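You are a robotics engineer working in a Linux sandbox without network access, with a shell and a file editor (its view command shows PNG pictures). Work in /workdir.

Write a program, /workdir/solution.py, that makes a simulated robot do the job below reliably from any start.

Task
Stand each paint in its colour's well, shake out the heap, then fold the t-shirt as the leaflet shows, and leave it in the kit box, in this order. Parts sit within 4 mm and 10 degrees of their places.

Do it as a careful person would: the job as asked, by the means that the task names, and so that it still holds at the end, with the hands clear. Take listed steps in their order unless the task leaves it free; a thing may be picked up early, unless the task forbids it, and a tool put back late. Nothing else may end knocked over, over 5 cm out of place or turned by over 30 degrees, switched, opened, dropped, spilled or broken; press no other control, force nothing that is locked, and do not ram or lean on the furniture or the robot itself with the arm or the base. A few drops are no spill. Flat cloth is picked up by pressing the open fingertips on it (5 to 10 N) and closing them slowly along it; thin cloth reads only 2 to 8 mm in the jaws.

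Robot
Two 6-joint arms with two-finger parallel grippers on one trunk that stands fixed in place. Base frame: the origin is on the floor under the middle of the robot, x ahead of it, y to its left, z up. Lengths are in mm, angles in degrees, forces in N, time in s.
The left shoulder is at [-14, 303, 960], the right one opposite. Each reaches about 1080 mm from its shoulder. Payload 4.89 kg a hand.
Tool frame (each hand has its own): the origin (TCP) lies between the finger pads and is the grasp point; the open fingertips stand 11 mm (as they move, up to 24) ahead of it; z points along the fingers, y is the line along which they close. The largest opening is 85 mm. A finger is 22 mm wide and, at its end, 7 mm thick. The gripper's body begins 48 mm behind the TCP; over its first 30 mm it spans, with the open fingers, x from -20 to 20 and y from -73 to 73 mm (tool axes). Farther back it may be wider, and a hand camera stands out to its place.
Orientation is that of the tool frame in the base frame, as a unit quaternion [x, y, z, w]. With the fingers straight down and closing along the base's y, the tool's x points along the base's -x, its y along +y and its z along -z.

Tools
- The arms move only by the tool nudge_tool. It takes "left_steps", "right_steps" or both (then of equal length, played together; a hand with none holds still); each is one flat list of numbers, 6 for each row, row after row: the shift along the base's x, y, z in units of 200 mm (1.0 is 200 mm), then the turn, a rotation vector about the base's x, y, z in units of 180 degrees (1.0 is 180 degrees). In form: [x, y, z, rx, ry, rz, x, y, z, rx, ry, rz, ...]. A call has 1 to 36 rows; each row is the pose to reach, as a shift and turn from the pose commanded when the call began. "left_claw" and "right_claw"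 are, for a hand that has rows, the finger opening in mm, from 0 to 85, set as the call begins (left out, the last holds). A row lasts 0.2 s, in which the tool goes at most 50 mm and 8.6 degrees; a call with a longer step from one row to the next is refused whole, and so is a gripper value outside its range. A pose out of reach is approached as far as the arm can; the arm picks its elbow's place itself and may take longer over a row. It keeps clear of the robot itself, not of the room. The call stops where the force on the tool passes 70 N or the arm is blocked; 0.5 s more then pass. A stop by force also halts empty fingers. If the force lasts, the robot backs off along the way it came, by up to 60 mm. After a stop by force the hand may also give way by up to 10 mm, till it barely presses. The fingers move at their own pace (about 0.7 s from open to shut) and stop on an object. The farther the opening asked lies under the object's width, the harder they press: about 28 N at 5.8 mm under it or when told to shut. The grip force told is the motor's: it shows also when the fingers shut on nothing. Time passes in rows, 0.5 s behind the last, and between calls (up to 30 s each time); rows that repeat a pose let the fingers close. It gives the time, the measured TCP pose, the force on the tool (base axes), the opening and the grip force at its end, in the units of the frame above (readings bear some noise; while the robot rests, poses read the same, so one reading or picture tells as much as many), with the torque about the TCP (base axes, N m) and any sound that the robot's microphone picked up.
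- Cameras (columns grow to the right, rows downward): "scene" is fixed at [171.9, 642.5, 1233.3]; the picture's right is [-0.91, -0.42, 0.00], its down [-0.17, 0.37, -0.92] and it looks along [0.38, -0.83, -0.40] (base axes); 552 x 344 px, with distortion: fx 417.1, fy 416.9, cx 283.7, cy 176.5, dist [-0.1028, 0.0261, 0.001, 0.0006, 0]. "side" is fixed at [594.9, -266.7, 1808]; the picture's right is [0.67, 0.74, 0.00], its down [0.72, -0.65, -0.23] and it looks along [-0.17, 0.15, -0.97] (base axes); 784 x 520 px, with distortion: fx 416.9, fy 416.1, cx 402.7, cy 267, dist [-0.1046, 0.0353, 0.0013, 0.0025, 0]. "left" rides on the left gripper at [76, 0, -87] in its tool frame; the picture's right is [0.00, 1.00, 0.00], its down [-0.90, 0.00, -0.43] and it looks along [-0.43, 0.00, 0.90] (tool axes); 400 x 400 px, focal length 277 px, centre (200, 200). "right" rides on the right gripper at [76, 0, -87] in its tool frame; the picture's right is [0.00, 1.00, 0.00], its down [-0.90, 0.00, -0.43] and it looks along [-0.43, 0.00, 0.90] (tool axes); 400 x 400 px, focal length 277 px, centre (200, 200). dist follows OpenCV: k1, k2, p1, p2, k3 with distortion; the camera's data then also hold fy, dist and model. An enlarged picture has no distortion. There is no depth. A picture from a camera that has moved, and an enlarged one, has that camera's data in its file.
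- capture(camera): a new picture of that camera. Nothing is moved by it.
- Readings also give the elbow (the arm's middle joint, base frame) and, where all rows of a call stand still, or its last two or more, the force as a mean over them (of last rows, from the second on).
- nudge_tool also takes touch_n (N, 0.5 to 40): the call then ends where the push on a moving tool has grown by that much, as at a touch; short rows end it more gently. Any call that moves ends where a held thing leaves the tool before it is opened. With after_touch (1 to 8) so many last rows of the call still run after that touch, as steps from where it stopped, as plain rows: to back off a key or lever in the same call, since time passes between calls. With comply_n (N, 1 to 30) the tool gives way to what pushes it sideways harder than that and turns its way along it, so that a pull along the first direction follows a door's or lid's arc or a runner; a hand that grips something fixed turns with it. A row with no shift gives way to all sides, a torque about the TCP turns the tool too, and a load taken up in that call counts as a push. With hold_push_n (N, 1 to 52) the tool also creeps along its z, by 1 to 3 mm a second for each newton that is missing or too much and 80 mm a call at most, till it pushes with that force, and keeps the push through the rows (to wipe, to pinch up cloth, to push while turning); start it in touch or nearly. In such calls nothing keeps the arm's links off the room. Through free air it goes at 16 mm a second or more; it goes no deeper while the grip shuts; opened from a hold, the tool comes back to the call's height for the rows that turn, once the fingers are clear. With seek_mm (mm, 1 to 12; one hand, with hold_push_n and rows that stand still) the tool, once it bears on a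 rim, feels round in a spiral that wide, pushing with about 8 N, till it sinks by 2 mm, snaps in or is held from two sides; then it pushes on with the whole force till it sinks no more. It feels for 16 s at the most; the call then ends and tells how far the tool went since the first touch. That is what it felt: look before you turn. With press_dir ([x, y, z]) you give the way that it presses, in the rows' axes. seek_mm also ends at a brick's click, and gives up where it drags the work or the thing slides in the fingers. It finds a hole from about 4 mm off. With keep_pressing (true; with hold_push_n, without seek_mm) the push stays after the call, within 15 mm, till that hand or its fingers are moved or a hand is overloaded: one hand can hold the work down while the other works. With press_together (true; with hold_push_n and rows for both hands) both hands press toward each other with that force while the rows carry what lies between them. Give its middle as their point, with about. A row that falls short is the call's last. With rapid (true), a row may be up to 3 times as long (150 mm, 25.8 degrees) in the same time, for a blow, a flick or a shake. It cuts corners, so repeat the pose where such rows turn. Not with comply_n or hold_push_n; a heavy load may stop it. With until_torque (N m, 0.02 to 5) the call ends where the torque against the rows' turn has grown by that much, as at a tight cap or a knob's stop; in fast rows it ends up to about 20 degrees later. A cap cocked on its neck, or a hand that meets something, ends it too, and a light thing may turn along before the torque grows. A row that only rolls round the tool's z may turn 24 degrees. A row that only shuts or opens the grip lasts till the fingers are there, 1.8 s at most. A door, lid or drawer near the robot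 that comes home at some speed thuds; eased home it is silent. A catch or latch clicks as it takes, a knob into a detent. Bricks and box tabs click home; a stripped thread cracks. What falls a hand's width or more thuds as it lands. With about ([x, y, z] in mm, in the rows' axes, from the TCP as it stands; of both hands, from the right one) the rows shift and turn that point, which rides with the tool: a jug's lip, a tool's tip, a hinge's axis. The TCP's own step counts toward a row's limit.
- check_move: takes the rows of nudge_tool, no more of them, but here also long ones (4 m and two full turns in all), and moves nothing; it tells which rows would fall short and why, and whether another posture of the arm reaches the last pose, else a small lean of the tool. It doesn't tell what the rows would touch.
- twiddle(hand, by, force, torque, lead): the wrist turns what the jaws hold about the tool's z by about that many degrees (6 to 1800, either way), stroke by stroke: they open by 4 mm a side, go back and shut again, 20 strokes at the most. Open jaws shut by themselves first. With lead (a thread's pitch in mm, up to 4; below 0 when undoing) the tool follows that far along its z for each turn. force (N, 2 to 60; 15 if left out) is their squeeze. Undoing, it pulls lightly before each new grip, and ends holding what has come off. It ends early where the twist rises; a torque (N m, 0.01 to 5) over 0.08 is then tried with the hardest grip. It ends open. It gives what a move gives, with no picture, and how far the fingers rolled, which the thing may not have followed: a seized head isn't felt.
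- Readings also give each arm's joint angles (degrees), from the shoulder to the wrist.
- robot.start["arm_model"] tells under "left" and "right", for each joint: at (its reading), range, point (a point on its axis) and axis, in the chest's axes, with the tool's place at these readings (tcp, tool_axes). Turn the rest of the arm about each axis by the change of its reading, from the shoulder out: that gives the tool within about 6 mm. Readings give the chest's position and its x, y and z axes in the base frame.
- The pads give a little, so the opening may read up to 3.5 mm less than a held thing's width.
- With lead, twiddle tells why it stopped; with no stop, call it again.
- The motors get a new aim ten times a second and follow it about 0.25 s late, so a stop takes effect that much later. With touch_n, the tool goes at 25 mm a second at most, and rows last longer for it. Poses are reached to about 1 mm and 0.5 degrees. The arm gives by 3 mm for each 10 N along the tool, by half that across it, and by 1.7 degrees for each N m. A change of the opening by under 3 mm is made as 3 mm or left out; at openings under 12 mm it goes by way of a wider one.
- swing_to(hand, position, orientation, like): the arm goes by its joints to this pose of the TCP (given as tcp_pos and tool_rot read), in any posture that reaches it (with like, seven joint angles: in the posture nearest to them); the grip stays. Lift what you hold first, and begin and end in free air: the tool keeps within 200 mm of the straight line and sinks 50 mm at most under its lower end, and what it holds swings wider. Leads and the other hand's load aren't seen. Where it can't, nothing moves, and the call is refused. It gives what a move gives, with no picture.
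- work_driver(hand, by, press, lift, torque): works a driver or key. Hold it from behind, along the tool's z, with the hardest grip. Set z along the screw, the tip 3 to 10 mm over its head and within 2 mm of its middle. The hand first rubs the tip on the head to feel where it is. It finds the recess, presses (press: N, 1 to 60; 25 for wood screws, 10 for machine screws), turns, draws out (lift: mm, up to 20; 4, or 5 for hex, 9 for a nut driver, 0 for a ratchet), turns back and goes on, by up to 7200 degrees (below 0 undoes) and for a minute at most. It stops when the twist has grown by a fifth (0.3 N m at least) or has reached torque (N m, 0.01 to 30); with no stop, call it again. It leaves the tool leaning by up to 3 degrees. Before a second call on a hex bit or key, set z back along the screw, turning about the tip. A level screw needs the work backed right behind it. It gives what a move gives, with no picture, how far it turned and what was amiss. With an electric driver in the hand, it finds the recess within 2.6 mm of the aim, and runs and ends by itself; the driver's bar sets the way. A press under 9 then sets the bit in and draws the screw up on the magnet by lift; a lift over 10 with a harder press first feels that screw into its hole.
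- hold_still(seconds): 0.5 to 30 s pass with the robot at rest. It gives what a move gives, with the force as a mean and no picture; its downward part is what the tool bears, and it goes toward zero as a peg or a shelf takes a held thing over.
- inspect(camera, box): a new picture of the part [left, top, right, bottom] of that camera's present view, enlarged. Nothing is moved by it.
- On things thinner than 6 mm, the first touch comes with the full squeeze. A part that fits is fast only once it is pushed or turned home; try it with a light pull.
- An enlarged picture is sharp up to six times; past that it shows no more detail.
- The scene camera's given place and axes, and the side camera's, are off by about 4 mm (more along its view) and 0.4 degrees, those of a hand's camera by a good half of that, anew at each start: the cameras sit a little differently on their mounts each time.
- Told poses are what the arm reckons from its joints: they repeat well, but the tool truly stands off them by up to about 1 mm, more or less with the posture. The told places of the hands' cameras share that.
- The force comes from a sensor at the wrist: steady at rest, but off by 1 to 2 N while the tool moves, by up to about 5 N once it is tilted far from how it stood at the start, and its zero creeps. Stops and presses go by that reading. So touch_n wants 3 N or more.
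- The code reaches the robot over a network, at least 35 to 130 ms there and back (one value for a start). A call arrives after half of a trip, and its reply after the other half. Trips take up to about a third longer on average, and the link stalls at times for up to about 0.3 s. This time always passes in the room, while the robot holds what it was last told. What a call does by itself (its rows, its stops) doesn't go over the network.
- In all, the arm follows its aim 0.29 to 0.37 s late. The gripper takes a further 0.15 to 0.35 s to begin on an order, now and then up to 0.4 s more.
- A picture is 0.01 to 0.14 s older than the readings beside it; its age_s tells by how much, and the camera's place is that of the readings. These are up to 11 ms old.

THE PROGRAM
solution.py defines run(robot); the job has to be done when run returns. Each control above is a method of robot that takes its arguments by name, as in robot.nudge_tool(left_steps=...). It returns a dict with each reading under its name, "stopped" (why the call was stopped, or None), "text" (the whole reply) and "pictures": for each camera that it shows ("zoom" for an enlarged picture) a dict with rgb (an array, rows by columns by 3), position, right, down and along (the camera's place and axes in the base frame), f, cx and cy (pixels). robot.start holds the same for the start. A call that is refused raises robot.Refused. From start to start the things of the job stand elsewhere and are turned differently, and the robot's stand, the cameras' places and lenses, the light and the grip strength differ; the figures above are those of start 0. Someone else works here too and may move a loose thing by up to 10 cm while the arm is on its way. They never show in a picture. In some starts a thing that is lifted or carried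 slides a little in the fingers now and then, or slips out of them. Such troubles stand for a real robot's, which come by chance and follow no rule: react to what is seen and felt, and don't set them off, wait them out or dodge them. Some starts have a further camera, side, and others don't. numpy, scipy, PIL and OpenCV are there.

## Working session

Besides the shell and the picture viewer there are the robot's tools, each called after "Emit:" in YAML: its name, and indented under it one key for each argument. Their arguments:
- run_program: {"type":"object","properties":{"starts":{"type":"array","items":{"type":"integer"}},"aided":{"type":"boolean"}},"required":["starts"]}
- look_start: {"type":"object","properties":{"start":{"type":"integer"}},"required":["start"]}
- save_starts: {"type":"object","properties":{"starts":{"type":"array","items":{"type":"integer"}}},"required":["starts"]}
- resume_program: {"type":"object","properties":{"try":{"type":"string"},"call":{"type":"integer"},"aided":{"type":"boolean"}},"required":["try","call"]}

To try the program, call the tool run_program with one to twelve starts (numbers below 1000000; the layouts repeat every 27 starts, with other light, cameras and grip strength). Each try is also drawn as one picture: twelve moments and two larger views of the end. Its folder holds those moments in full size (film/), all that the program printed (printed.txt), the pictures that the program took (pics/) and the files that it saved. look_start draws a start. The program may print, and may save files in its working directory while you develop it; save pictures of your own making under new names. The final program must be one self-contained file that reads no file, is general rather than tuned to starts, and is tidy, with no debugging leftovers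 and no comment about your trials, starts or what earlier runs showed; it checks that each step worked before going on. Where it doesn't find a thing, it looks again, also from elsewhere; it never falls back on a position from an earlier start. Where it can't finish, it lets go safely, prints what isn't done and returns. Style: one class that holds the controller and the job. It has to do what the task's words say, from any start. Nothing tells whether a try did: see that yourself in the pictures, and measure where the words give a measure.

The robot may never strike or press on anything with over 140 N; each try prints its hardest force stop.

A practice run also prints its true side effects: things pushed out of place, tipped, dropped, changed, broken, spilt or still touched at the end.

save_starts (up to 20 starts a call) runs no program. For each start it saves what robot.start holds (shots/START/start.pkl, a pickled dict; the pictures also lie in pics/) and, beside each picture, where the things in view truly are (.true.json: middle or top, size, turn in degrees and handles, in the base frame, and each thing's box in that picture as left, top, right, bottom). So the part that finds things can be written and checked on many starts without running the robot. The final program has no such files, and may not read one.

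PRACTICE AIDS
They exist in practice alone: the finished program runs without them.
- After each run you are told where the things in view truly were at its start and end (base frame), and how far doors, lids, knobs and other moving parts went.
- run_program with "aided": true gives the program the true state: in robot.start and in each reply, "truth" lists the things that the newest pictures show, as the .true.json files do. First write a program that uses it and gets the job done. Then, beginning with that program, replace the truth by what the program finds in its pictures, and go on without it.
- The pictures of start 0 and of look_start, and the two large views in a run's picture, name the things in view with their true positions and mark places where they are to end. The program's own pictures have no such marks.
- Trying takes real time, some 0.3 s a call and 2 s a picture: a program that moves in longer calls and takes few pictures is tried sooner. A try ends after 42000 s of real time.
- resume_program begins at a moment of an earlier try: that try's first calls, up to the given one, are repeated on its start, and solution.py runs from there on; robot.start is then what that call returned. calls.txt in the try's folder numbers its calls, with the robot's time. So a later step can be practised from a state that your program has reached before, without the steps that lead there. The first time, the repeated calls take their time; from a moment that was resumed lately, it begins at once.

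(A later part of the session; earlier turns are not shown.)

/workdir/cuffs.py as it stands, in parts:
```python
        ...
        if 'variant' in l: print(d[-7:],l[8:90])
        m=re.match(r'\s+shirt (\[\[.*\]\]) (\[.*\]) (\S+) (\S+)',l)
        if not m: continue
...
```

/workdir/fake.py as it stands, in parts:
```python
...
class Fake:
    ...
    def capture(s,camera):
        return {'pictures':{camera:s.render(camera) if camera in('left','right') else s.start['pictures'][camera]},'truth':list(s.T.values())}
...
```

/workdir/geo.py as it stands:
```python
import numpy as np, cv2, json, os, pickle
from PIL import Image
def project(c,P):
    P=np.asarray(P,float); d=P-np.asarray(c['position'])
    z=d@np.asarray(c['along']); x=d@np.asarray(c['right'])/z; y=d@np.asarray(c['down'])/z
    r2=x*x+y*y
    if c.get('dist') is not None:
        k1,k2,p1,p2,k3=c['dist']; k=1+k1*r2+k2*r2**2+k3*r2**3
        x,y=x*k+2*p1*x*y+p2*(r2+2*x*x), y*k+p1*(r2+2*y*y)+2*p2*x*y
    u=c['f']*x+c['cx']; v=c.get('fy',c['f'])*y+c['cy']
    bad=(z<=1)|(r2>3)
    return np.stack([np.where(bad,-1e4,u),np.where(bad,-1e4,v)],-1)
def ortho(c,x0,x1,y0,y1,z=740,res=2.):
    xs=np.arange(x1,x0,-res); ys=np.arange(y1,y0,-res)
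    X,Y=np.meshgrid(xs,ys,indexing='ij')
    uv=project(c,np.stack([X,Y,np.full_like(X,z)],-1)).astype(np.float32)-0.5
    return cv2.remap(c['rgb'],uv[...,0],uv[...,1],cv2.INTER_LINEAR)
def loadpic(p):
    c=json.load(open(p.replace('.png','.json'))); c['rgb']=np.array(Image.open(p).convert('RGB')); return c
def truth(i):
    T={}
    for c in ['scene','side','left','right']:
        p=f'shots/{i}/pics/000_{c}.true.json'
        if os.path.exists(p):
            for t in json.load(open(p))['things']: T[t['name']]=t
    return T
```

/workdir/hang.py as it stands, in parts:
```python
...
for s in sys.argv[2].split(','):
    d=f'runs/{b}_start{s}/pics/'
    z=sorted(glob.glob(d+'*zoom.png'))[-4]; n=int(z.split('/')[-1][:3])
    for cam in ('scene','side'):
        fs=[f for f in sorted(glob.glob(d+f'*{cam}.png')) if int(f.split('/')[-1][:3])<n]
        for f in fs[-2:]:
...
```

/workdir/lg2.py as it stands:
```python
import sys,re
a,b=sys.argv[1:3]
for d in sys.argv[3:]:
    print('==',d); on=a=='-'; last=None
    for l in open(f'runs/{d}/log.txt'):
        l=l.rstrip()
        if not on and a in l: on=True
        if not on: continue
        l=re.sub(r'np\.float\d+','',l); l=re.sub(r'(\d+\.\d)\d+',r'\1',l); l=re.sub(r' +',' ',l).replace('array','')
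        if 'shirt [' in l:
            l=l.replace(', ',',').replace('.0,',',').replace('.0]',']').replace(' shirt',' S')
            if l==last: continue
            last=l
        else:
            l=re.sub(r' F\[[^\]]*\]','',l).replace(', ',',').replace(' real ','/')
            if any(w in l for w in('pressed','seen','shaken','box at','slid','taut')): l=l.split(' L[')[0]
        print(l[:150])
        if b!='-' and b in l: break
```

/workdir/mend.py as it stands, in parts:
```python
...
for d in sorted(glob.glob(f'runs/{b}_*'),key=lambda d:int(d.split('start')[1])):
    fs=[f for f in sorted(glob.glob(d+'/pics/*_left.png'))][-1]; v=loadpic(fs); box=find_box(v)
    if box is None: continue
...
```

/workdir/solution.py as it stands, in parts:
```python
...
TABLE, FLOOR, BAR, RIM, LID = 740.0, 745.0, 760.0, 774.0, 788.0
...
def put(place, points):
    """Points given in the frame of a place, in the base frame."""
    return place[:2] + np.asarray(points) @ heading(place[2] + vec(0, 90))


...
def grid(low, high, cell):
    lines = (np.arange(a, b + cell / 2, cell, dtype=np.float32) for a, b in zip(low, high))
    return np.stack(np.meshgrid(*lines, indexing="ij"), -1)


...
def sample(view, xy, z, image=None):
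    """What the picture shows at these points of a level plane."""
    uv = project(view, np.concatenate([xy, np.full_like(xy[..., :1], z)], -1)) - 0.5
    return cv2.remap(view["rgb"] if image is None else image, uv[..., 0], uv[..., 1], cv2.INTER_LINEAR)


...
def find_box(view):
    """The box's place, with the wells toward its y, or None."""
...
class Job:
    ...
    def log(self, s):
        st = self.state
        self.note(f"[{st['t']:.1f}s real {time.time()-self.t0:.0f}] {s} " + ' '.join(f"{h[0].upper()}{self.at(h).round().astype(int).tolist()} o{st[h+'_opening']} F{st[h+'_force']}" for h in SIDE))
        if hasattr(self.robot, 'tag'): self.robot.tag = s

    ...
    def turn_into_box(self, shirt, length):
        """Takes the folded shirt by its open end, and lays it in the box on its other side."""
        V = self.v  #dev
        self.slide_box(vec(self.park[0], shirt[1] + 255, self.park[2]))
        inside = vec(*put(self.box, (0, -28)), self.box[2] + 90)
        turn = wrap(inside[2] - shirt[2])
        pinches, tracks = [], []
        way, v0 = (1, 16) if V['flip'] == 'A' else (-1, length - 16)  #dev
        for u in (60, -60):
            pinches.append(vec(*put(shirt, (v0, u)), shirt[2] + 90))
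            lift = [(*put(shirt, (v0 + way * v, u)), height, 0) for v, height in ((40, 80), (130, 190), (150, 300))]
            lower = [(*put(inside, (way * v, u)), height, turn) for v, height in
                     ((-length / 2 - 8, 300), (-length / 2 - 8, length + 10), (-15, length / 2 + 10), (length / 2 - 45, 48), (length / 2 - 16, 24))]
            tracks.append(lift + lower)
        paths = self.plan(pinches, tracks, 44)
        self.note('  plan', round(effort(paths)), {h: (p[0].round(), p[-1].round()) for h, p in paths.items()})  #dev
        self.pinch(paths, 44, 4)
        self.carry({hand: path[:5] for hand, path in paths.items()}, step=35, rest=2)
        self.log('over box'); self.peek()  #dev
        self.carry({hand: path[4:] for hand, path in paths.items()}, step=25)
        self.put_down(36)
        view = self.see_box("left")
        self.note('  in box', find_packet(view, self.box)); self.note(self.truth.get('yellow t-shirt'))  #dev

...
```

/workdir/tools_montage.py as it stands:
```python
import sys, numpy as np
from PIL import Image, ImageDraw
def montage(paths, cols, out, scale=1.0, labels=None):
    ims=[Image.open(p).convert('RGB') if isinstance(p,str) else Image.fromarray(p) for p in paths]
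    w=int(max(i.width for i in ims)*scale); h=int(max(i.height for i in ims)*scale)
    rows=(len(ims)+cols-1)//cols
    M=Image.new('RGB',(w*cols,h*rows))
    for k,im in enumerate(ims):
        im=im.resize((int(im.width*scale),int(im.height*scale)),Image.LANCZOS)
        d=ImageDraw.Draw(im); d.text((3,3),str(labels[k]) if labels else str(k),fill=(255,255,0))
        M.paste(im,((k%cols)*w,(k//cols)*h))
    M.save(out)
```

View /workdir/view/m.png

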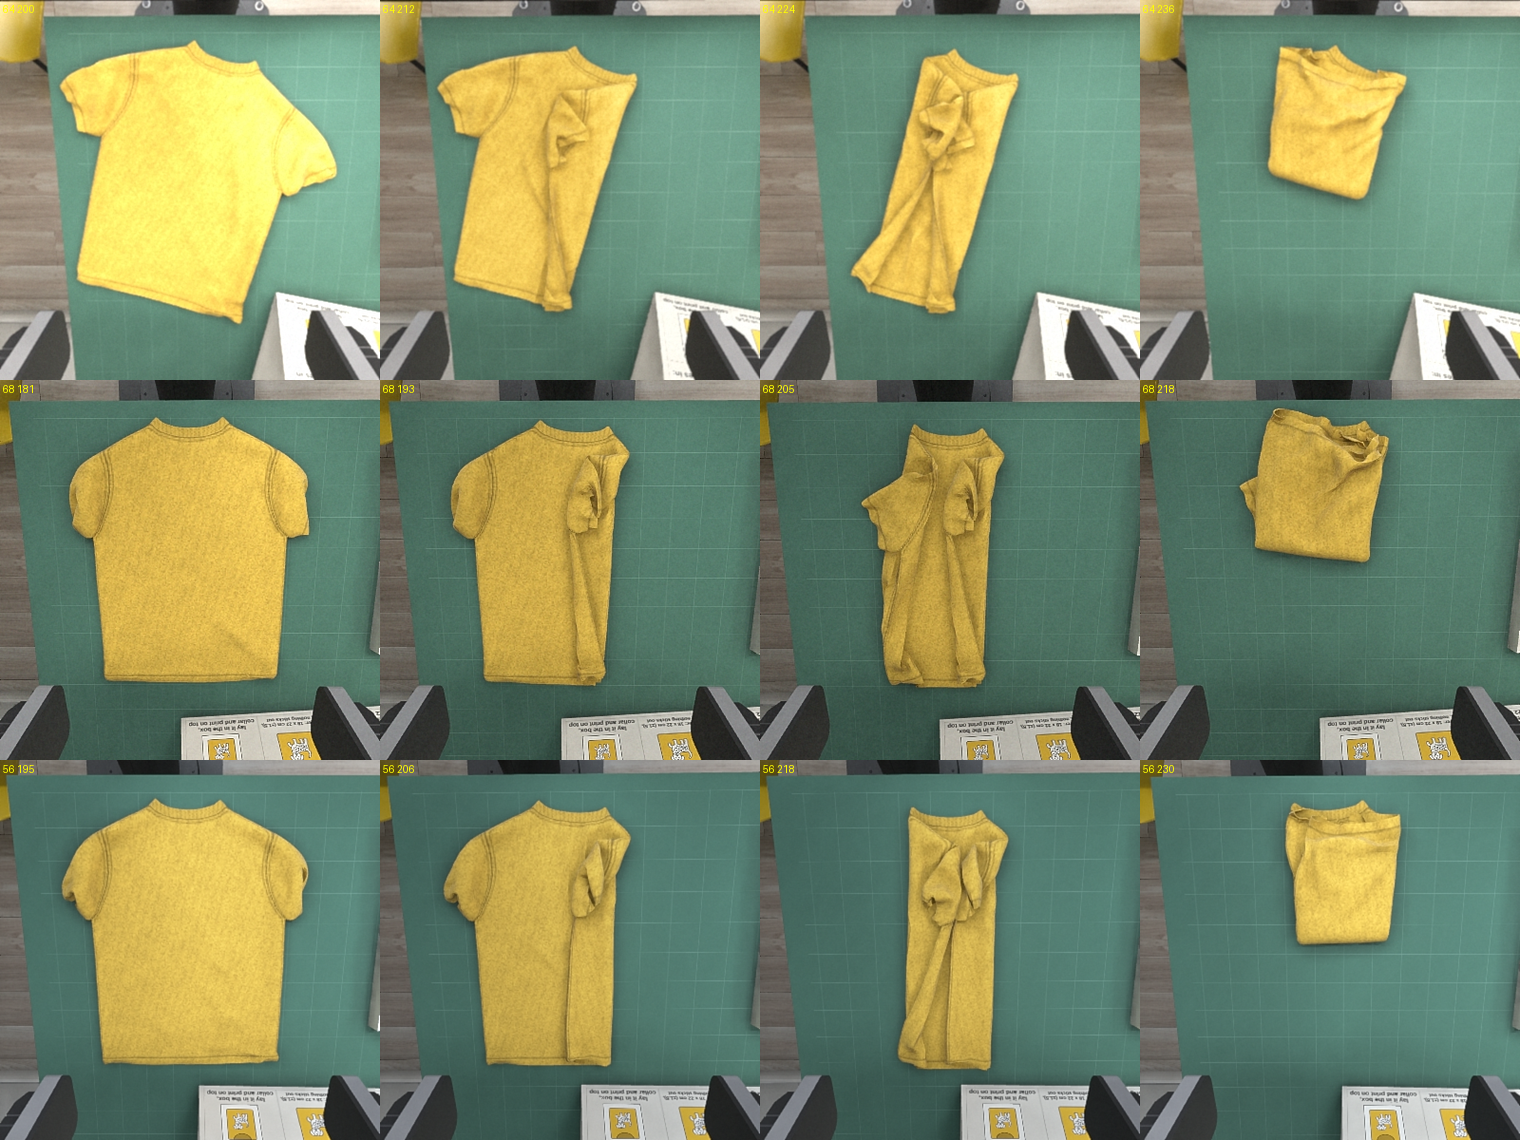

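```bash
cd /workdir && for s in 56 60 62 72 77 57 61 68; do python lg2.py "packet" "in box" 009_start$s | grep -v "box at\|bar L\|slid\|plan" | cut -c1-130; done; cat > hang2.py <<'EOF'
import glob,sys
from tools_montage import montage
from geo import loadpic
import numpy as np,cv2
from solution import *
b=sys.argv[1]; ims=[];L=[]
for s in sys.argv[2].split(','):
    d=f'runs/{b}_start{s}/pics/'
    for cam in ('scene','side'):
        fs=sorted(glob.glob(d+f'*{cam}.png'))
        if not fs: ims.append(np.zeros((300,300,3),np.uint8)); L.append(''); continue
        f=fs[-1]
        im=cv2.imread(f)[...,::-1].astype(np.float32); c=im/(im.sum(-1,keepdims=True)+12)
        m=((c[...,0]-c[...,2]>0.2)&(c[...,1]-c[...,2]>0.12)).astype(np.uint8)
        import re,ast
        T=open(f'runs/{b}_start{s}/log.txt').read(); l=T[T.index('over box'):].split('\n')[1]; cs=np.array(ast.literal_eval(re.search(r'\[\[.*\]\]',l)[0])).mean(0)+(0,0,50)
        x,y=project(loadpic(f),cs[None])[0]; r=90
        crop=cv2.getRectSubPix(im.astype(np.uint8),(2*r,2*r),(float(x),float(y))); ims.append(cv2.resize(crop,(300,300),interpolation=cv2.INTER_CUBIC)); L.append(s+' '+f.split('/')[-1])
    f=sorted(glob.glob(d+'*_left.png'))[-1]; v=loadpic(f); box=find_box(v)
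    ims.append(np.ascontiguousarray(sample(v,put(box,grid((-170,-150),(130,150),1)[::-1,:,::-1]),FLOOR+12))[:300,:300]); L.append(s+' end')
montage(ims,6,'view/m.png',0.85,L)
EOF
python hang2.py 009 56,60,62,72,77
```

```text
== 009_start56
 packet [288. 141. -4.] ((204.8),(174.4)) ((386.6,138.1),(212.3,178.7),1.1)
[362.1s/3544] pressed [6.5 7.9]
[364.8s/3648] pinched L[480,183,775,-94,0,-8] o6.1 R[473,71,776,86,1,20] o6.8
[370.5s/3812] over box L[548,453,1064,-90,0,-1] o6.1 R[547,329,1063,90,2,20] o6.8
 S [[528,443,864],[531,301,864],[545,348,948],[532,445,933]] [575,370,832] 0.0 1061.0
[374.5s/3941] laid L[355,455,788,-90,-8,-1] o5.8 R[352,327,787,90,1,20] o6.8
 in box [[-104. -145.]
== 009_start60
 packet [259. -34. 0.] ((210.0),(184.9)) ((364.4,-31.8),(185.2,212.2),88.2)
[402.1s/4450] pressed [9.2 9.1]
[404.8s/4587] pinched L[453,21,775,-90,0,-8] o6.8 R[454,-90,776,90,0,20] o8.1
[410.5s/4750] over box L[554,277,1064,-90,0,0] o6.5 R[554,153,1062,90,0,20] o7.3
 S [[545,260,854],[543,176,854],[553,164,952],[550,257,929]] [576,235,843] 0.0 1062.0
[414.7s/4865] laid L[357,282,789,-91,-7,-3] o6.8 R[354,155,789,90,-2,16] o7.3
 in box [[ -98.6 62.1]
== 009_start62
 packet [284. 97. -12.] ((214.0),(203.7)) ((385.7,72.5),(208.1,223.7),76.9)
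[348.7s/3365] pressed [6.9 9.7]
[352.2s/3510] pinched L[491,111,776,-103,-4,-20] o8.0 R[466,1,776,78,2,8] o6.0
[358.1s/3703] over box L[554,420,1063,-90,4,-16] o7.6 R[554,294,1064,90,4,7] o6.0
 S [[553,428,850],[541,305,850],[561,256,921],[557,425,915]] [566,372,844] 0.0 1062.0
[362.6s/3853] laid L[356,421,788,-90,-10,-13] o7.6 R[349,295,789,90,5,7] o6.0
 in box [[-122.6 67.0]
== 009_start72
 packet [243. 97. 0.] ((206.4),(177.4)) ((342.6,97.1),(212.6,177.1),3.2)
[360.8s/3858] pressed [6.9 7.2]
[363.4s/3960] pinched L[433,154,776,-90,0,-8] o6.5 R[434,41,776,90,0,20] o7.5
[369.1s/4112] over box L[544,414,1064,-90,0,0] o6.5 R[543,289,1062,90,0,20] o7.5
 S [[537,391,865],[514,283,857],[539,321,964],[543,392,919]] [565,354,839] 0.0 1063.0
[373.1s/4210] laid L[350,422,787,-90,-10,-12] o6.5 R[347,295,791,90,-2,8] o7.5
 in box [[ -90. -151.]
== 009_start77
 packet [313. 65. -0.] ((207.7),(173.8)) ((415.7,63.3),(212.0,176.3),2.5)
[393.7s/4145] pressed [9.9 6. ]
[397.0s/4238] pinched L[506,118,775,-90,0,-8] o7.5 R[505,6,776,90,0,20] o6.8
[402.7s/4403] over box L[600,381,1064,-90,0,0] o7.5 R[600,257,1062,90,0,20] o6.8
 S [[597,359,862],[592,289,861],[597,308,940],[590,375,926]] [625,317,850] 0.0 1064.0
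[406.8s/4571] laid L[402,383,789,-90,0,0] o7.5 R[402,257,789,90,0,20] o6.8
 in box [[ -87.9 66.9]
== 009_start57
 packet [322. -36. 1.] ((208.9),(186.0)) ((426.0,-35.0),(198.0,212.0),90.0)
[334.6s/3644] pressed [8.1 9. ]
[338.0s/3767] pinched L[337,20,775,-89,0,-8] o4.9 R[340,-93,776,91,0,20] o3.5
[343.1s/3915] over box L[379,276,1064,-90,0,0] o4.9 R[380,150,1064,90,0,20] o3.5
 S [[342,257,1045],[361,159,1034],[387,75,800],[373,122,773]] [320,39,742] 0.1 1069.0
[347.1s/4038] laid L[581,277,788,-90,0,0] o4.9 R[581,150,787,90,0,20] o3.5
 in box [[-121.2 57.6]
== 009_start61
 packet [255. 35. -22.] ((211.9),(185.3)) ((352.8,2.4),(196.3,217.8),73.3)
[371.7s/4246] pressed [12.5 3.6]
[372.6s/4268] pressed [8.4 7. ]
[375.9s/4356] pinched L[291,80,776,-112,-3,-8] o2.7 R[248,-24,775,68,7,19] o2.7
[381.6s/4470] over box L[260,350,1064,-91,0,0] o2.7 R[257,222,1063,89,8,18] o2.7
 S [[229,385,1039],[251,201,1048],[300,253,948],[211,294,812]] [254,231,1021] 0.1 1058.0
[385.8s/4630] laid L[465,349,788,-90,0,0] o2.7 R[460,222,786,90,8,19] o2.7
 in box [[-105.2 81.4 ]
== 009_start68
 packet [259. -2. -4.] ((212.3),(221.3)) ((363.6,-9.9),(222.7,215.2),81.4)
[327.6s/3368] pressed [2.9 0.4]
[328.6s/3392] pressed [5.7 1.3]
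[329.5s/3418] pressed [6.1 4.9]
[330.4s/3444] pressed [6.3 6.8]
[334.1s/3566] pinched L[280,54,773,-95,-1,-20] o2.8 R[272,-58,770,85,1,8] o4.0
[339.4s/3694] over box L[328,324,1062,-90,-1,-20] o2.8 R[328,196,1064,90,0,0] o4.0
 S [[320,392,981],[327,186,1054],[258,249,812],[338,327,933]] [324,311,1033] 0.1 1064.0
[343.6s/3797] laid L[534,323,786,-90,-1,-20] o2.8 R[532,194,788,90,0,0] o4.0
 in box [[-167.6 70.7 ]
```

View /workdir/view/m.png

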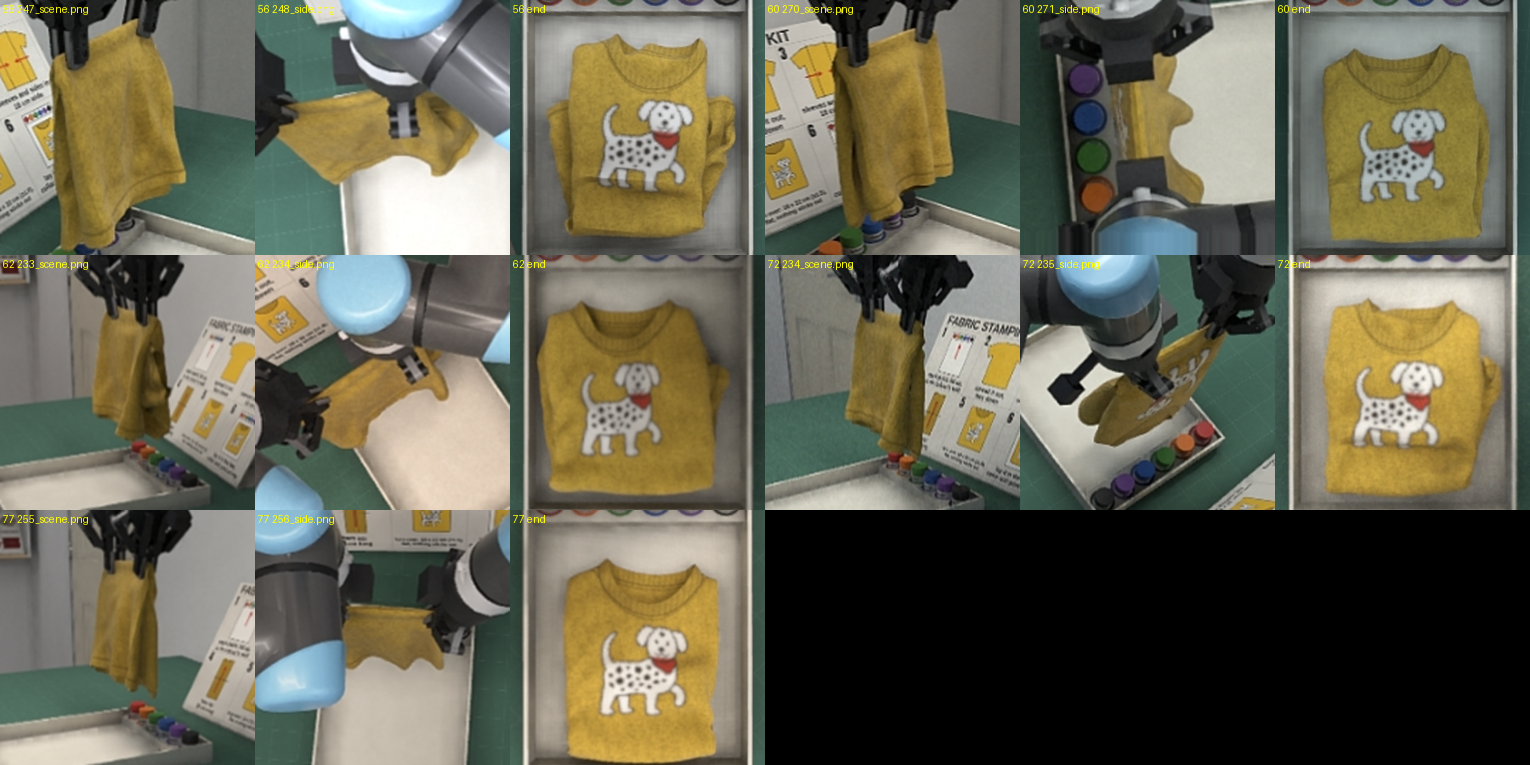

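```bash
cd /workdir && cp solution.py view/solution009.py && cat > solution.py <<'EOF'
import time
def run(robot):
    a=time.time()
    for k in range(8): robot.capture(camera='scene')
    print('wall',round(a)%10000,round(time.time())%10000)
EOF
head -8 runs/009_start77/calls.txt | cut -c1-150; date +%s | cut -c7-
```

```text
1 2.2 s nudge_tool
2 2.3 s capture
3 2.3 s capture
4 5.4 s nudge_tool
5 7.6 s nudge_tool
6 7.7 s capture
7 10.2 s nudge_tool
8 10.3 s capture
5639
```

Emit:
resume_program:
  try: "009_start77"
  call: 3

```text
start 77: the program ran to its end; ended at 3 s after 8 calls; force stops 0; side effects: none; picture: runs/010_start77/film.png
truly, at the start (base frame, mm): kit box middle [550.0, 143.0, 757.0], turned -132.0 degrees; red fabric paint middle [497.0, 102.0, 766.0], turned -132.0 degrees; orange fabric paint middle [531.0, 248.0, 766.0], turned -132.0 degrees; green fabric paint middle [542.0, 150.0, 766.0], turned -132.0 degrees; blue fabric paint middle [439.0, 151.0, 766.0], turned -132.0 degrees; purple fabric paint middle [588.0, 195.0, 766.0], turned -132.0 degrees; black fabric paint middle [481.0, 202.0, 766.0], turned -132.0 degrees; kit box inside top [531.0, 160.0, 745.0], turned -132.0 degrees; yellow t-shirt middle [948.0, 6.0, 772.0], its own corners (two of the hem, then the upper outer ends) [[869.0, 10.0, 741.0], [942.0, 11.0, 741.0], [987.0, -97.0, 741.0], [901.0, 88.0, 745.0]], the middle of its top edge [1029.0, -25.0, 745.0], 21% lying open; stamping kit leaflet middle [903.0, 293.0, 873.0], turned -87.0 degrees
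truly, at the end (base frame, mm): kit box middle [550.0, 143.0, 757.0], turned -132.0 degrees; red fabric paint middle [497.0, 102.0, 766.0], turned -132.0 degrees; orange fabric paint middle [531.0, 248.0, 766.0], turned -132.0 degrees; green fabric paint middle [542.0, 150.0, 766.0], turned -132.0 degrees; blue fabric paint middle [439.0, 151.0, 766.0], turned -132.0 degrees; purple fabric paint middle [588.0, 195.0, 766.0], turned -132.0 degrees; black fabric paint middle [481.0, 202.0, 766.0], turned -132.0 degrees; kit box inside top [531.0, 160.0, 745.0], turned -132.0 degrees; yellow t-shirt middle [948.0, 6.0, 772.0], its own corners (two of the hem, then the upper outer ends) [[869.0, 10.0, 741.0], [942.0, 11.0, 741.0], [987.0, -97.0, 741.0], [901.0, 88.0, 745.0]], the middle of its top edge [1029.0, -25.0, 745.0], 21% lying open
wall 5778 5786
```

Emit:
resume_program:
  try: "009_start60"
  call: 3

```text
start 60: the program ran to its end; ended at 3 s after 8 calls; force stops 0; side effects: none; picture: runs/011_start60/film.png
truly, at the start (base frame, mm): kit box middle [454.0, -55.0, 757.0], turned -175.0 degrees; red fabric paint middle [387.0, -49.0, 766.0], turned -175.0 degrees; orange fabric paint middle [513.0, 34.0, 766.0], turned -175.0 degrees; green fabric paint middle [453.0, -45.0, 766.0], turned -175.0 degrees; blue fabric paint middle [379.0, 27.0, 766.0], turned -175.0 degrees; purple fabric paint middle [517.0, -44.0, 766.0], turned -175.0 degrees; black fabric paint middle [445.0, 34.0, 766.0], turned -175.0 degrees; kit box inside top [452.0, -30.0, 745.0], turned -175.0 degrees; yellow t-shirt middle [879.0, -109.0, 772.0], its own corners (two of the hem, then the upper outer ends) [[805.0, -138.0, 741.0], [871.0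, -108.0, 741.0], [956.0, -188.0, 741.0], [803.0, -53.0, 741.0]], the middle of its top edge [966.0, -105.0, 745.0], 20% lying open; stamping kit leaflet middle [836.0, 192.0, 873.0], turned -104.0 degrees
truly, at the end (base frame, mm): kit box middle [454.0, -55.0, 757.0], turned -175.0 degrees; red fabric paint middle [387.0, -49.0, 766.0], turned -175.0 degrees; orange fabric paint middle [513.0, 34.0, 766.0], turned -175.0 degrees; green fabric paint middle [453.0, -45.0, 766.0], turned -175.0 degrees; blue fabric paint middle [379.0, 27.0, 766.0], turned -175.0 degrees; purple fabric paint middle [517.0, -44.0, 766.0], turned -175.0 degrees; black fabric paint middle [445.0, 34.0, 766.0], turned -175.0 degrees; kit box inside top [452.0, -30.0, 745.0], turned -175.0 degrees; yellow t-shirt middle [879.0, -109.0, 772.0], its own corners (two of the hem, then the upper outer ends) [[805.0, -138.0, 741.0], [871.0, -108.0, 741.0], [956.0, -188.0, 741.0], [803.0, -53.0, 741.0]], the middle of its top edge [966.0, -105.0, 745.0], 20% lying open
wall 5871 5878
```

```bash
cd /workdir; for s in 61 64 66; do echo == $s; grep -n -B3 -A3 "stopped: stopped in row 1 " runs/009_start$s/log.txt | cut -c1-260; done; grep -h "pressed" runs/009_*/log.txt | wc -l
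```

```text
== 61
4-[14.2s real 30] bias [-1.81  1.9 ] L[251, 860, 1120, 66, 0, 0] o85.0 F[0.2, 0.0, -0.2] R[232, 103, 891, 139, 0, 0] o44.1 F[0.1, -0.7, 0.0]
5-[24.6s real 53] gripped purple [291.4  50.8] [290.0, 51.0, 767.0] L[251, 860, 1120, 66, 0, 0] o85.0 F[0.1, -0.2, -0.2] R[291, 51, 799, -13, 0, 0] o30.0 F[1.1, -0.4, 0.3]
6-[29.4s real 66] above [447.2 165. ] [ 4.471e+02  1.651e+02  8.191e+02 -1.290e+01  2.000e-01 -0.000e+00] L[251, 860, 1120, 66, 0, 0] o85.0 F[0.1, -0.4, 0.0] R[447, 165, 819, -13, 0, 0] o30.0 F[-0.3, 0.2, 0.4]
7:  stopped: stopped in row 1 (right hand): the force on the tool changed by as much as was asked; the commanded pose now l
8-[31.2s real 71] down [ 4.474e+02  1.650e+02  7.991e+02 -1.340e+01  2.000e-01  1.000e-01] L[251, 860, 1120, 66, 0, 0] o85.0 F[0.2, -0.2, 0.1] R[447, 165, 799, -13, 0, 0] o30.0 F[-0.5, -0.1, 0.6]
9-[35.3s real 80] box [355.   44.6 -13.3] loose {'red': [62.0, -14.0], 'orange': [-69.0, -86.0], 'green': [-1.0, -11.0], 'blue': [64.0, -88.0], 'black': [-0.0, -91.0]} L[251, 860, 1120, 66, 0, 0] o85.0 F[0.2, 0.1, -0.5] R[405, 7, 1049, -14, -12, 3] o85.0 F[-0.
10-[45.2s real 102] gripped green [352.6  32.1] [351.0, 33.0, 767.0] L[251, 860, 1120, 66, 0, 0] o85.0 F[-0.2, -0.3, -0.3] R[353, 32, 799, -13, 0, 0] o30.0 F[-0.2, -0.2, 0.7]
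--
17-[74.6s real 179] box [354.9  44.6 -13.4] loose {'orange': [-69.0, -86.0], 'blue': [64.0, -87.0], 'black': [-0.0, -91.0]} L[251, 860, 1120, 66, 0, 0] o85.0 F[0.1, 0.0, -0.3] R[404, 7, 1049, -14, -11, 3] o85.0 F[-0.9, 0.0, 0.4]
18-[84.3s real 197] gripped orange [271.2 -24.8] [270.0, -25.0, 767.0] L[251, 860, 1120, 66, 0, 0] o85.0 F[0.0, -0.5, 0.1] R[271, -25, 799, -13, 0, 0] o30.0 F[0.1, -0.6, 0.1]
19-[88.7s real 206] above [327.5 193.5] [ 3.275e+02  1.929e+02  8.193e+02 -1.340e+01  1.000e-01  1.000e-01] L[251, 860, 1120, 66, 0, 0] o85.0 F[0.2, -0.1, -0.1] R[328, 193, 819, -13, 0, 0] o30.0 F[0.0, -0.5, 0.0]
20:  stopped: stopped in row 1 (right hand): the force on the tool changed by as much as was asked; the commanded pose now l
21-[90.5s real 211] down [ 3.282e+02  1.933e+02  7.992e+02 -1.340e+01  1.000e-01  1.000e-01] L[251, 860, 1120, 66, 0, 0] o85.0 F[0.5, -0.3, -0.2] R[328, 193, 799, -13, 0, 0] o30.0 F[0.1, -0.2, 1.1]
22-[94.5s real 220] box [354.8  44.5 -13.4] loose {'blue': [64.0, -87.0], 'black': [0.0, -91.0]} L[251, 860, 1120, 66, 0, 0] o85.0 F[0.4, -0.1, -0.1] R[404, 7, 1048, -13, -12, 2] o85.0 F[-0.1, -0.4, 0.6]
23-[103.8s real 237] gripped blue [401.  -59.5] [399.0, -59.0, 767.0] L[251, 860, 1120, 66, 0, 0] o85.0 F[0.3, 0.2, -0.1] R[401, -59, 799, -13, 0, 0] o30.0 F[0.3, -0.1, 0.6]
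--
26-[113.9s real 262] box [355.   44.9 -13.3] loose {'black': [-0.0, -91.0]} L[251, 860, 1120, 66, 0, 0] o85.0 F[-0.3, -0.4, -0.3] R[403, 6, 1049, -13, -11, 3] o85.0 F[-0.4, -0.2, 0.2]
27-[124.0s real 284] gripped black [336.1 -46.2] [334.0, -46.0, 767.0] L[251, 860, 1120, 66, 0, 0] o85.0 F[0.1, -0.3, -0.1] R[336, -46, 799, -13, 0, 0] o30.0 F[0.4, 0.1, 0.9]
28-[128.6s real 296] above [487.  155.7] [ 4.870e+02  1.563e+02  8.192e+02 -1.340e+01  1.000e-01 -2.000e-01] L[251, 860, 1120, 66, 0, 0] o85.0 F[0.2, 0.2, -0.3] R[487, 156, 819, -13, 0, 0] o30.0 F[0.4, -0.6, -0.3]
29:  stopped: stopped in row 1 (right hand): the force on the tool changed by as much as was asked; the commanded pose now l
30-[130.4s real 300] down [ 4.872e+02  1.554e+02  7.993e+02 -1.340e+01 -2.000e-01  3.000e-01] L[251, 860, 1120, 66, 0, 0] o85.0 F[0.1, 0.3, -0.3] R[487, 155, 799, -13, 0, 0] o30.0 F[0.4, 0.6, 0.5]
31-[134.4s real 309] box [354.5  44.6 -13.3] loose {} L[251, 860, 1120, 66, 0, 0] o85.0 F[0.2, -0.1, -0.6] R[404, 8, 1049, -13, -11, 3] o84.6 F[0.0, -0.3, 1.0]
32-[134.4s real 309] PAINTS DONE L[251, 860, 1120, 66, 0, 0] o85.0 F[0.2, -0.1, -0.6] R[404, 8, 1049, -13, -11, 3] o84.6 F[0.0, -0.3, 1.0]
--
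50-  hem None [np.float32(12.0), np.float32(12.2)] print 0 area 53460
51-[201.8s real 983] pressed [4.3 0.2] L[565, 68, 766, 35, 0, 0] o34.3 F[-0.3, 0.6, 4.0] R[225, -215, 766, 59, -10, -17] o34.3 F[-0.2, -1.1, 0.1]
52-[202.6s real 1013] pressed [7.6 5.1] L[565, 68, 766, 35, 0, 0] o34.3 F[-1.7, 1.0, 7.3] R[225, -215, 765, 59, -10, -17] o34.3 F[-0.4, -2.0, 5.0]
53:  stopped: stopped in row 1 (right hand): the force on the tool passed its limit at 70 N (the readings are from after the
54-[203.8s real 1062] pinched L[566, 68, 767, 35, 0, 0] o3.1 F[-0.4, -0.1, 2.3] R[226, -214, 766, 59, -10, -17] o3.1 F[-0.2, -1.4, 0.5]
55-  stopped: stopped in row 17 (left hand): the force on the tool changed by as much as was asked; the commanded pose now l
56-[211.5s real 1401] taut 512 L[539, 219, 1203, 90, 0, 0] o3.1 F[-0.7, -3.4, -0.2] R[403, -289, 1204, 90, 0, 0] o3.1 F[0.6, 2.9, -0.8]
== 64
12-[54.5s real 133] box [ 386.9   23.7 -162.2] loose {'red': [62.0, -13.0], 'orange': [-68.0, -83.0], 'blue': [64.0, -86.0], 'black': [1.0, -89.0]} L[433, 65, 1049, 18, -11, -4] o85.1 F[0.0, 0.3, -0.2] R[560, -380, 1120, 5, 0, 0] o85.1 F[0.1, 0.3, 0.9]
13-[64.4s real 152] gripped red [317.3  14.3] [317.0, 15.0, 767.0] L[318, 15, 799, 18, 0, 0] o30.0 F[0.0, -0.2, 0.1] R[560, -380, 1120, 5, 0, 0] o85.1 F[-0.1, -0.7, 0.2]
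14-[69.0s real 163] above [524.4 -80. ] [ 5.245e+02 -7.920e+01  8.197e+02  1.780e+01 -1.000e-01  2.000e-01] L[524, -79, 820, 18, 0, 0] o30.0 F[-0.1, 0.0, 0.1] R[560, -380, 1120, 5, 0, 0] o85.1 F[-0.1, -0.6, 0.1]
15:  stopped: stopped in row 1 (left hand): the force on the tool changed by as much as was asked; the commanded pose now li
16-[70.8s real 167] down [ 5.244e+02 -8.000e+01  7.987e+02  1.780e+01  1.000e-01 -3.000e-01] L[524, -80, 799, 18, 0, 0] o30.0 F[0.3, -0.5, 0.4] R[560, -380, 1120, 5, 0, 0] o85.1 F[0.0, -0.7, 0.2]
17-[74.9s real 175] box [ 387.    23.7 -162.2] loose {'orange': [-68.0, -83.0], 'blue': [64.0, -86.0], 'black': [1.0, -89.0]} L[433, 65, 1049, 18, -11, -4] o85.1 F[0.3, 0.3, 0.2] R[560, -380, 1120, 5, 0, 0] o85.1 F[0.1, -0.6, 0.7]
18-[84.8s real 192] gripped orange [421.5 123.5] [421.0, 123.0, 767.0] L[422, 123, 799, 18, 0, 0] o30.0 F[0.0, -0.4, 0.5] R[560, -380, 1120, 5, 0, 0] o85.1 F[0.3, -0.4, 0.6]
--
21-[95.0s real 220] box [ 387.    23.5 -162.1] loose {'blue': [64.0, -86.0], 'black': [-0.0, -88.0]} L[433, 65, 1049, 18, -11, -4] o85.1 F[0.5, 0.2, 0.1] R[560, -380, 1120, 5, 0, 0] o85.1 F[-0.4, -0.6, 0.4]
22-[104.8s real 240] gripped blue [292.5  86.6] [292.0, 86.0, 767.0] L[293, 86, 799, 18, 0, 0] o30.0 F[0.0, 0.0, 0.4] R[560, -380, 1120, 5, 0, 0] o85.1 F[-0.1, 0.3, 0.8]
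23-[109.2s real 251] above [ 407.3 -117.5] [ 4.072e+02 -1.175e+02  8.201e+02  1.830e+01  1.000e-01  2.000e-01] L[407, -118, 820, 18, 0, 0] o30.0 F[0.0, 0.2, 0.1] R[560, -380, 1120, 5, 0, 0] o85.1 F[0.1, -0.2, 0.4]
24:  stopped: stopped in row 1 (left hand): the force on the tool changed by as much as was asked; the commanded pose now li
25-[111.1s real 256] down [ 4.073e+02 -1.175e+02  7.992e+02  1.770e+01 -1.000e-01 -2.000e-01] L[407, -118, 799, 18, 0, 0] o30.0 F[0.3, -0.3, 0.7] R[560, -380, 1120, 5, 0, 0] o85.1 F[0.1, -0.2, 0.2]
26-[115.2s real 265] box [ 387.1   23.5 -162.2] loose {'black': [-0.0, -88.0]} L[433, 65, 1049, 18, -12, -4] o85.1 F[0.0, 0.4, 0.2] R[560, -380, 1120, 5, 0, 0] o85.1 F[0.1, -0.4, 0.0]
27-[124.8s real 283] gripped black [354.6 108.5] [354.0, 109.0, 767.0] L[355, 109, 799, 18, 0, 0] o30.0 F[-0.4, 0.0, 0.5] R[560, -380, 1120, 5, 0, 0] o85.1 F[0.0, 0.0, 0.5]
--
49-  hem None [] print 0 area 41488
50-[197.1s real 943] pressed [6.1 0.1] L[563, 55, 766, 50, 0, 0] o34.4 F[-1.6, 0.1, 6.1] R[243, -238, 766, 65, -8, -18] o34.4 F[1.5, -0.9, 1.1]
51-[198.0s real 977] pressed [5.8 7.4] L[563, 55, 766, 50, 0, 0] o34.4 F[-1.4, 0.2, 5.8] R[243, -238, 766, 65, -8, -18] o34.4 F[0.7, -1.4, 8.4]
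52:  stopped: stopped in row 1 (right hand): the force on the tool passed its limit at 82 N (the readings are from after the
53-[199.3s real 1028] pinched L[564, 55, 767, 50, 0, 0] o4.1 F[-0.3, -0.3, 2.5] R[243, -237, 767, 65, -8, -18] o3.3 F[1.7, -0.5, 2.4]
54-  stopped: stopped in row 19 (right hand): the force on the tool changed by as much as was asked; the commanded pose now 
55-[207.4s real 1586] taut 509 L[549, 198, 1202, 90, 0, 0] o4.1 F[-1.3, -3.8, 0.1] R[414, -307, 1203, 90, 0, 0] o3.3 F[1.0, 3.0, 0.3]
== 66
4-[16.7s real 36] bias [ 0.53 -0.01] L[313, -144, 892, -134, 0, 0] o44.4 F[0.2, 0.5, 0.3] R[250, -861, 1120, -67, 0, 0] o85.3 F[0.0, 0.0, 0.5]
5-[26.8s real 60] gripped purple [364.9 -88.3] [365.0, -88.0, 767.0] L[365, -89, 800, -90, 0, 0] o29.9 F[-0.5, -0.2, 0.6] R[250, -860, 1121, -67, 0, 0] o85.3 F[0.4, 0.1, 0.2]
6-[31.6s real 73] above [219.2  38.2] [ 2.191e+02  3.840e+01  8.193e+02 -9.040e+01  3.000e-01  2.000e-01] L[219, 38, 819, -90, 0, 0] o29.9 F[0.1, 0.4, -0.1] R[250, -860, 1121, -67, 0, 0] o85.3 F[0.5, 0.4, 0.3]
7:  stopped: stopped in row 1 (left hand): the force on the tool changed by as much as was asked; the commanded pose now li
8-[33.5s real 79] down [ 2.193e+02  3.820e+01  7.997e+02 -8.980e+01 -2.000e-01 -0.000e+00] L[219, 38, 800, -90, 0, 0] o29.9 F[0.1, 0.3, -0.1] R[250, -860, 1121, -67, 0, 0] o85.3 F[0.5, 0.2, 0.3]
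9-[37.6s real 89] box [358.9 -23.4  89.3] loose {'red': [62.0, -14.0], 'orange': [-69.0, -85.0], 'green': [-2.0, -11.0], 'blue': [63.0, -86.0], 'black': [-0.0, -91.0]} L[380, -79, 1049, -90, 0, 12] o85.3 F[-0.1, 0.4, 0.3] R[250, -860, 1121, -67, 0, 0] o85.3 F[
10-[47.1s real 112] gripped green [369.9 -24. ] [370.0, -24.0, 767.0] L[370, -24, 799, -91, 0, 0] o29.9 F[-0.4, -0.3, 1.1] R[250, -860, 1121, -67, 0, 0] o85.3 F[-0.2, -0.1, 0.1]
--
17-[77.6s real 177] box [355.2 -22.8  89.9] loose {'orange': [-71.0, -87.0], 'blue': [62.0, -92.0], 'black': [-2.0, -95.0]} L[381, -78, 1049, -91, 0, 12] o84.7 F[-0.2, 0.0, 0.9] R[250, -860, 1121, -67, 0, 0] o85.3 F[0.5, 0.0, 0.2]
18-[87.3s real 194] gripped orange [443.1 -90.7] [443.0, -91.0, 767.0] L[443, -91, 799, -90, 0, 0] o29.9 F[0.6, 0.1, 0.5] R[250, -860, 1121, -67, 0, 0] o85.3 F[0.3, 0.0, 0.1]
19-[91.8s real 205] above [217.8 -84.6] [ 2.172e+02 -8.480e+01  8.188e+02 -9.020e+01  1.000e-01 -2.000e-01] L[217, -85, 819, -90, 0, 0] o29.9 F[0.3, -0.1, 0.0] R[250, -860, 1121, -67, 0, 0] o85.3 F[0.2, 0.3, -0.1]
20:  stopped: stopped in row 1 (left hand): the force on the tool changed by as much as was asked; the commanded pose now li
21-[93.6s real 210] down [ 2.184e+02 -8.450e+01  7.993e+02 -9.010e+01 -2.000e-01  2.000e-01] L[218, -84, 799, -90, 0, 0] o29.9 F[0.5, 0.0, 0.8] R[250, -860, 1121, -67, 0, 0] o85.3 F[0.1, 0.3, -0.1]
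22-[97.8s real 219] box [355.8 -21.1  89.5] loose {'blue': [61.0, -91.0], 'black': [-3.0, -94.0]} L[380, -78, 1049, -90, 0, 12] o85.3 F[0.4, -0.1, 0.4] R[250, -860, 1121, -67, 0, 0] o85.3 F[0.1, 0.1, -0.3]
23-[107.9s real 241] gripped blue [448.3  43.2] [448.0, 43.0, 767.0] L[448, 43, 799, -91, 0, 0] o29.9 F[0.2, -0.2, 0.4] R[250, -860, 1121, -67, 0, 0] o85.3 F[0.2, 0.2, -0.3]
--
26-[118.0s real 265] box [359.2 -23.4  89.3] loose {'black': [-0.0, -91.0]} L[380, -77, 1050, -90, 0, 12] o84.7 F[0.1, -0.2, 0.2] R[250, -860, 1121, -67, 0, 0] o85.3 F[0.1, 0.1, 0.3]
27-[128.1s real 284] gripped black [449.9 -23. ] [450.0, -23.0, 767.0] L[450, -23, 799, -91, 0, 0] o29.9 F[0.4, -0.2, 0.7] R[250, -860, 1121, -67, 0, 0] o85.3 F[-0.1, 0.5, -0.3]
28-[133.4s real 299] above [219.9  79.5] [ 2.192e+02  7.950e+01  8.193e+02 -9.080e+01  2.000e-01 -2.000e-01] L[219, 80, 819, -91, 0, 0] o29.6 F[0.3, 0.0, 0.4] R[250, -860, 1121, -67, 0, 0] o85.3 F[0.2, 0.2, 0.2]
29:  stopped: stopped in row 1 (left hand): the force on the tool changed by as much as was asked; the commanded pose now li
30-[135.3s real 304] down [ 2.200e+02  7.910e+01  7.994e+02 -9.080e+01  2.000e-01 -2.000e-01] L[220, 79, 799, -91, 0, 0] o29.6 F[0.1, 0.0, -0.1] R[250, -860, 1121, -67, 0, 0] o85.3 F[0.0, 0.1, 0.0]
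31-[139.4s real 314] box [358.9 -23.6  89.3] loose {} L[384, -80, 1049, -90, 0, 12] o84.7 F[0.4, 0.4, 0.5] R[250, -860, 1121, -67, 0, 0] o85.3 F[0.1, 0.3, 0.2]
32-[139.4s real 314] PAINTS DONE L[384, -80, 1049, -90, 0, 12] o84.7 F[0.4, 0.4, 0.5] R[250, -860, 1121, -67, 0, 0] o85.3 F[0.1, 0.3, 0.2]
--
124-[382.2s real 4238] pressed [4.3 7.6] L[613, -162, 766, 2, 0, 0] o29.9 F[-0.7, 1.2, 7.4] R[344, -213, 765, 2, 0, 0] o30.4 F[0.7, 0.0, 4.5]
125-[384.7s real 4280] pressed [3.9 5. ] L[613, -162, 766, 2, 0, 0] o29.9 F[1.0, 0.6, 4.8] R[344, -213, 765, 2, 0, 0] o29.9 F[1.0, 0.2, 4.1]
126-[385.6s real 4296] pressed [ 4.  10.3] L[613, -162, 766, 2, 0, 0] o29.9 F[-1.9, 0.3, 10.1] R[345, -213, 766, 2, 0, 0] o28.7 F[2.4, 0.9, 4.2]
127:  stopped: stopped in row 1 (right hand): the force on the tool passed its limit at 114 N (the readings are from after th
128-[387.9s real 4341] pinched L[612, -161, 767, 2, 0, 0] o2.3 F[1.4, 0.4, 0.5] R[346, -212, 768, 2, 0, 0] o4.3 F[2.1, 0.4, 3.8]
129-    shirt [[622, -16, 761], [629, -71, 770], [311, -69, 757], [317, 4, 766]] [210.0, -40.0, 742.0] 0.48 780.0
130-[390.6s real 4503] laid L[609, -72, 777, 2, 0, 0] o2.3 F[0.2, -0.1, 0.7] R[334, -42, 774, 2, 0, 0] o4.1 F[0.5, -0.8, 1.2]
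162
```

```bash
cd /workdir && grep -l hold_push runs/00[3-7]*/solution.py | cut -d/ -f2 | tr '\n' ' '; echo; grep -n "hold_push" runs/004_start1/solution.py runs/005_start0/solution.py runs/006_start0/solution.py runs/007_start0/solution.py | cut -c1-240; grep -h "passed its limit" runs/00[4-7]*/log.txt runs/00[4-7]*/printed.txt 2>/dev/null | cut -c1-110 | sort | uniq -c; grep -A22 "def pinch" runs/007_start0/solution.py | cut -c1-200
```

```text
004_start1 006_start0 006_start1 006_start12 006_start13 006_start14 006_start18 006_start19 006_start2 006_start22 006_start23 006_start7 006_start8 007_start0 007_start1 007_start12 007_start13 007_start14 007_start18 007_start20 007_start23 007_start3 007_start6 007_start7 007_start8 
runs/004_start1/solution.py:90:    r=c.still('right',8,claw=0,hold_push_n=7); c.log('pinch'); print(r['text'])
runs/006_start0/solution.py:83:            if np.abs(e).max()>6 and 'hold_push_n' not in kw: print('  SHORT',h,e.round(),r['text'].split('\n')[-1])
runs/006_start0/solution.py:115:    c.grip({h:0},2,hold_push_n=7); c.log('slow pinch')
runs/007_start0/solution.py:246:            if np.abs(e).max() > 6 and 'hold_push_n' not in options: self.note('  SHORT', h, e.round())
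runs/007_start0/solution.py:301:            if width > 40 or attempt: self.grip({hand: 0}, 2, hold_push_n=7)
      1   stopped: stopped in row 1 (left hand): the force on the tool passed its limit at 121 N (the reading
      1   stopped: stopped in row 16 (left hand): the force on the tool passed its limit at 80 N (the reading
      1   stopped: stopped in row 18 (left hand): the force on the tool passed its limit at 151 N (the readin
      1   stopped: stopped in row 18 (left hand): the force on the tool passed its limit at 95 N (the reading
      2   stopped: stopped in row 3 (left hand): the force on the tool passed its limit at 70 N (the readings
      1   stopped: stopped in row 3 (left hand): the force on the tool passed its limit at 72 N (the readings
      1   stopped: stopped in row 3 (left hand): the force on the tool passed its limit at 79 N (the readings
      1   stopped: stopped in row 3 (left hand): the force on the tool passed its limit at 83 N (the readings
      1   stopped: stopped in row 7 (left hand): the force on the tool passed its limit at 140 N (the reading
    def pinch(self, hand, q, width=30, via=(), layers=2):
        for attempt in range(2):
            self.move({hand: [*via, q + 60 * RISE]}, claws={hand: width}, step=FAST, rest=1)
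            via = ()
            zero = self.force(hand)[2]
            self.move({hand: [q + 12 * RISE, q + 5 * RISE, q + (0.5 * layers - attempt) * RISE]}, step=30)
            for _ in range(3):
                push = self.force(hand)[2] - zero
                self.log('pressed %.1f' % push)
                if push > 3: break
                self.move({hand: self.at(hand) - 1.5 * RISE})
            if width > 40 or attempt: self.grip({hand: 0}, 2, hold_push_n=7)
            else: self.grip({hand: 0})
            self.log('pinched')
            if self.state[hand + '_opening'] > 1.6: return True
        return False

    def spot(self, view):
        free = cv2.morphologyEx(green(sample(view, MAP, TABLE)).astype(np.uint8), cv2.MORPH_CLOSE, disc(3))
        self.room = 4 * (cv2.distanceTransform(free, cv2.DIST_L2, 5) - cv2.distanceTransform(1 - free, cv2.DIST_L2, 5))
        shape = along(OUTLINE + np.where(OUTLINE[:, 1:] > 300, (0, 15), 0), 30)
        places = grid((190, 150), (500, 750), 10).reshape(-1, 2)
        best = None
```

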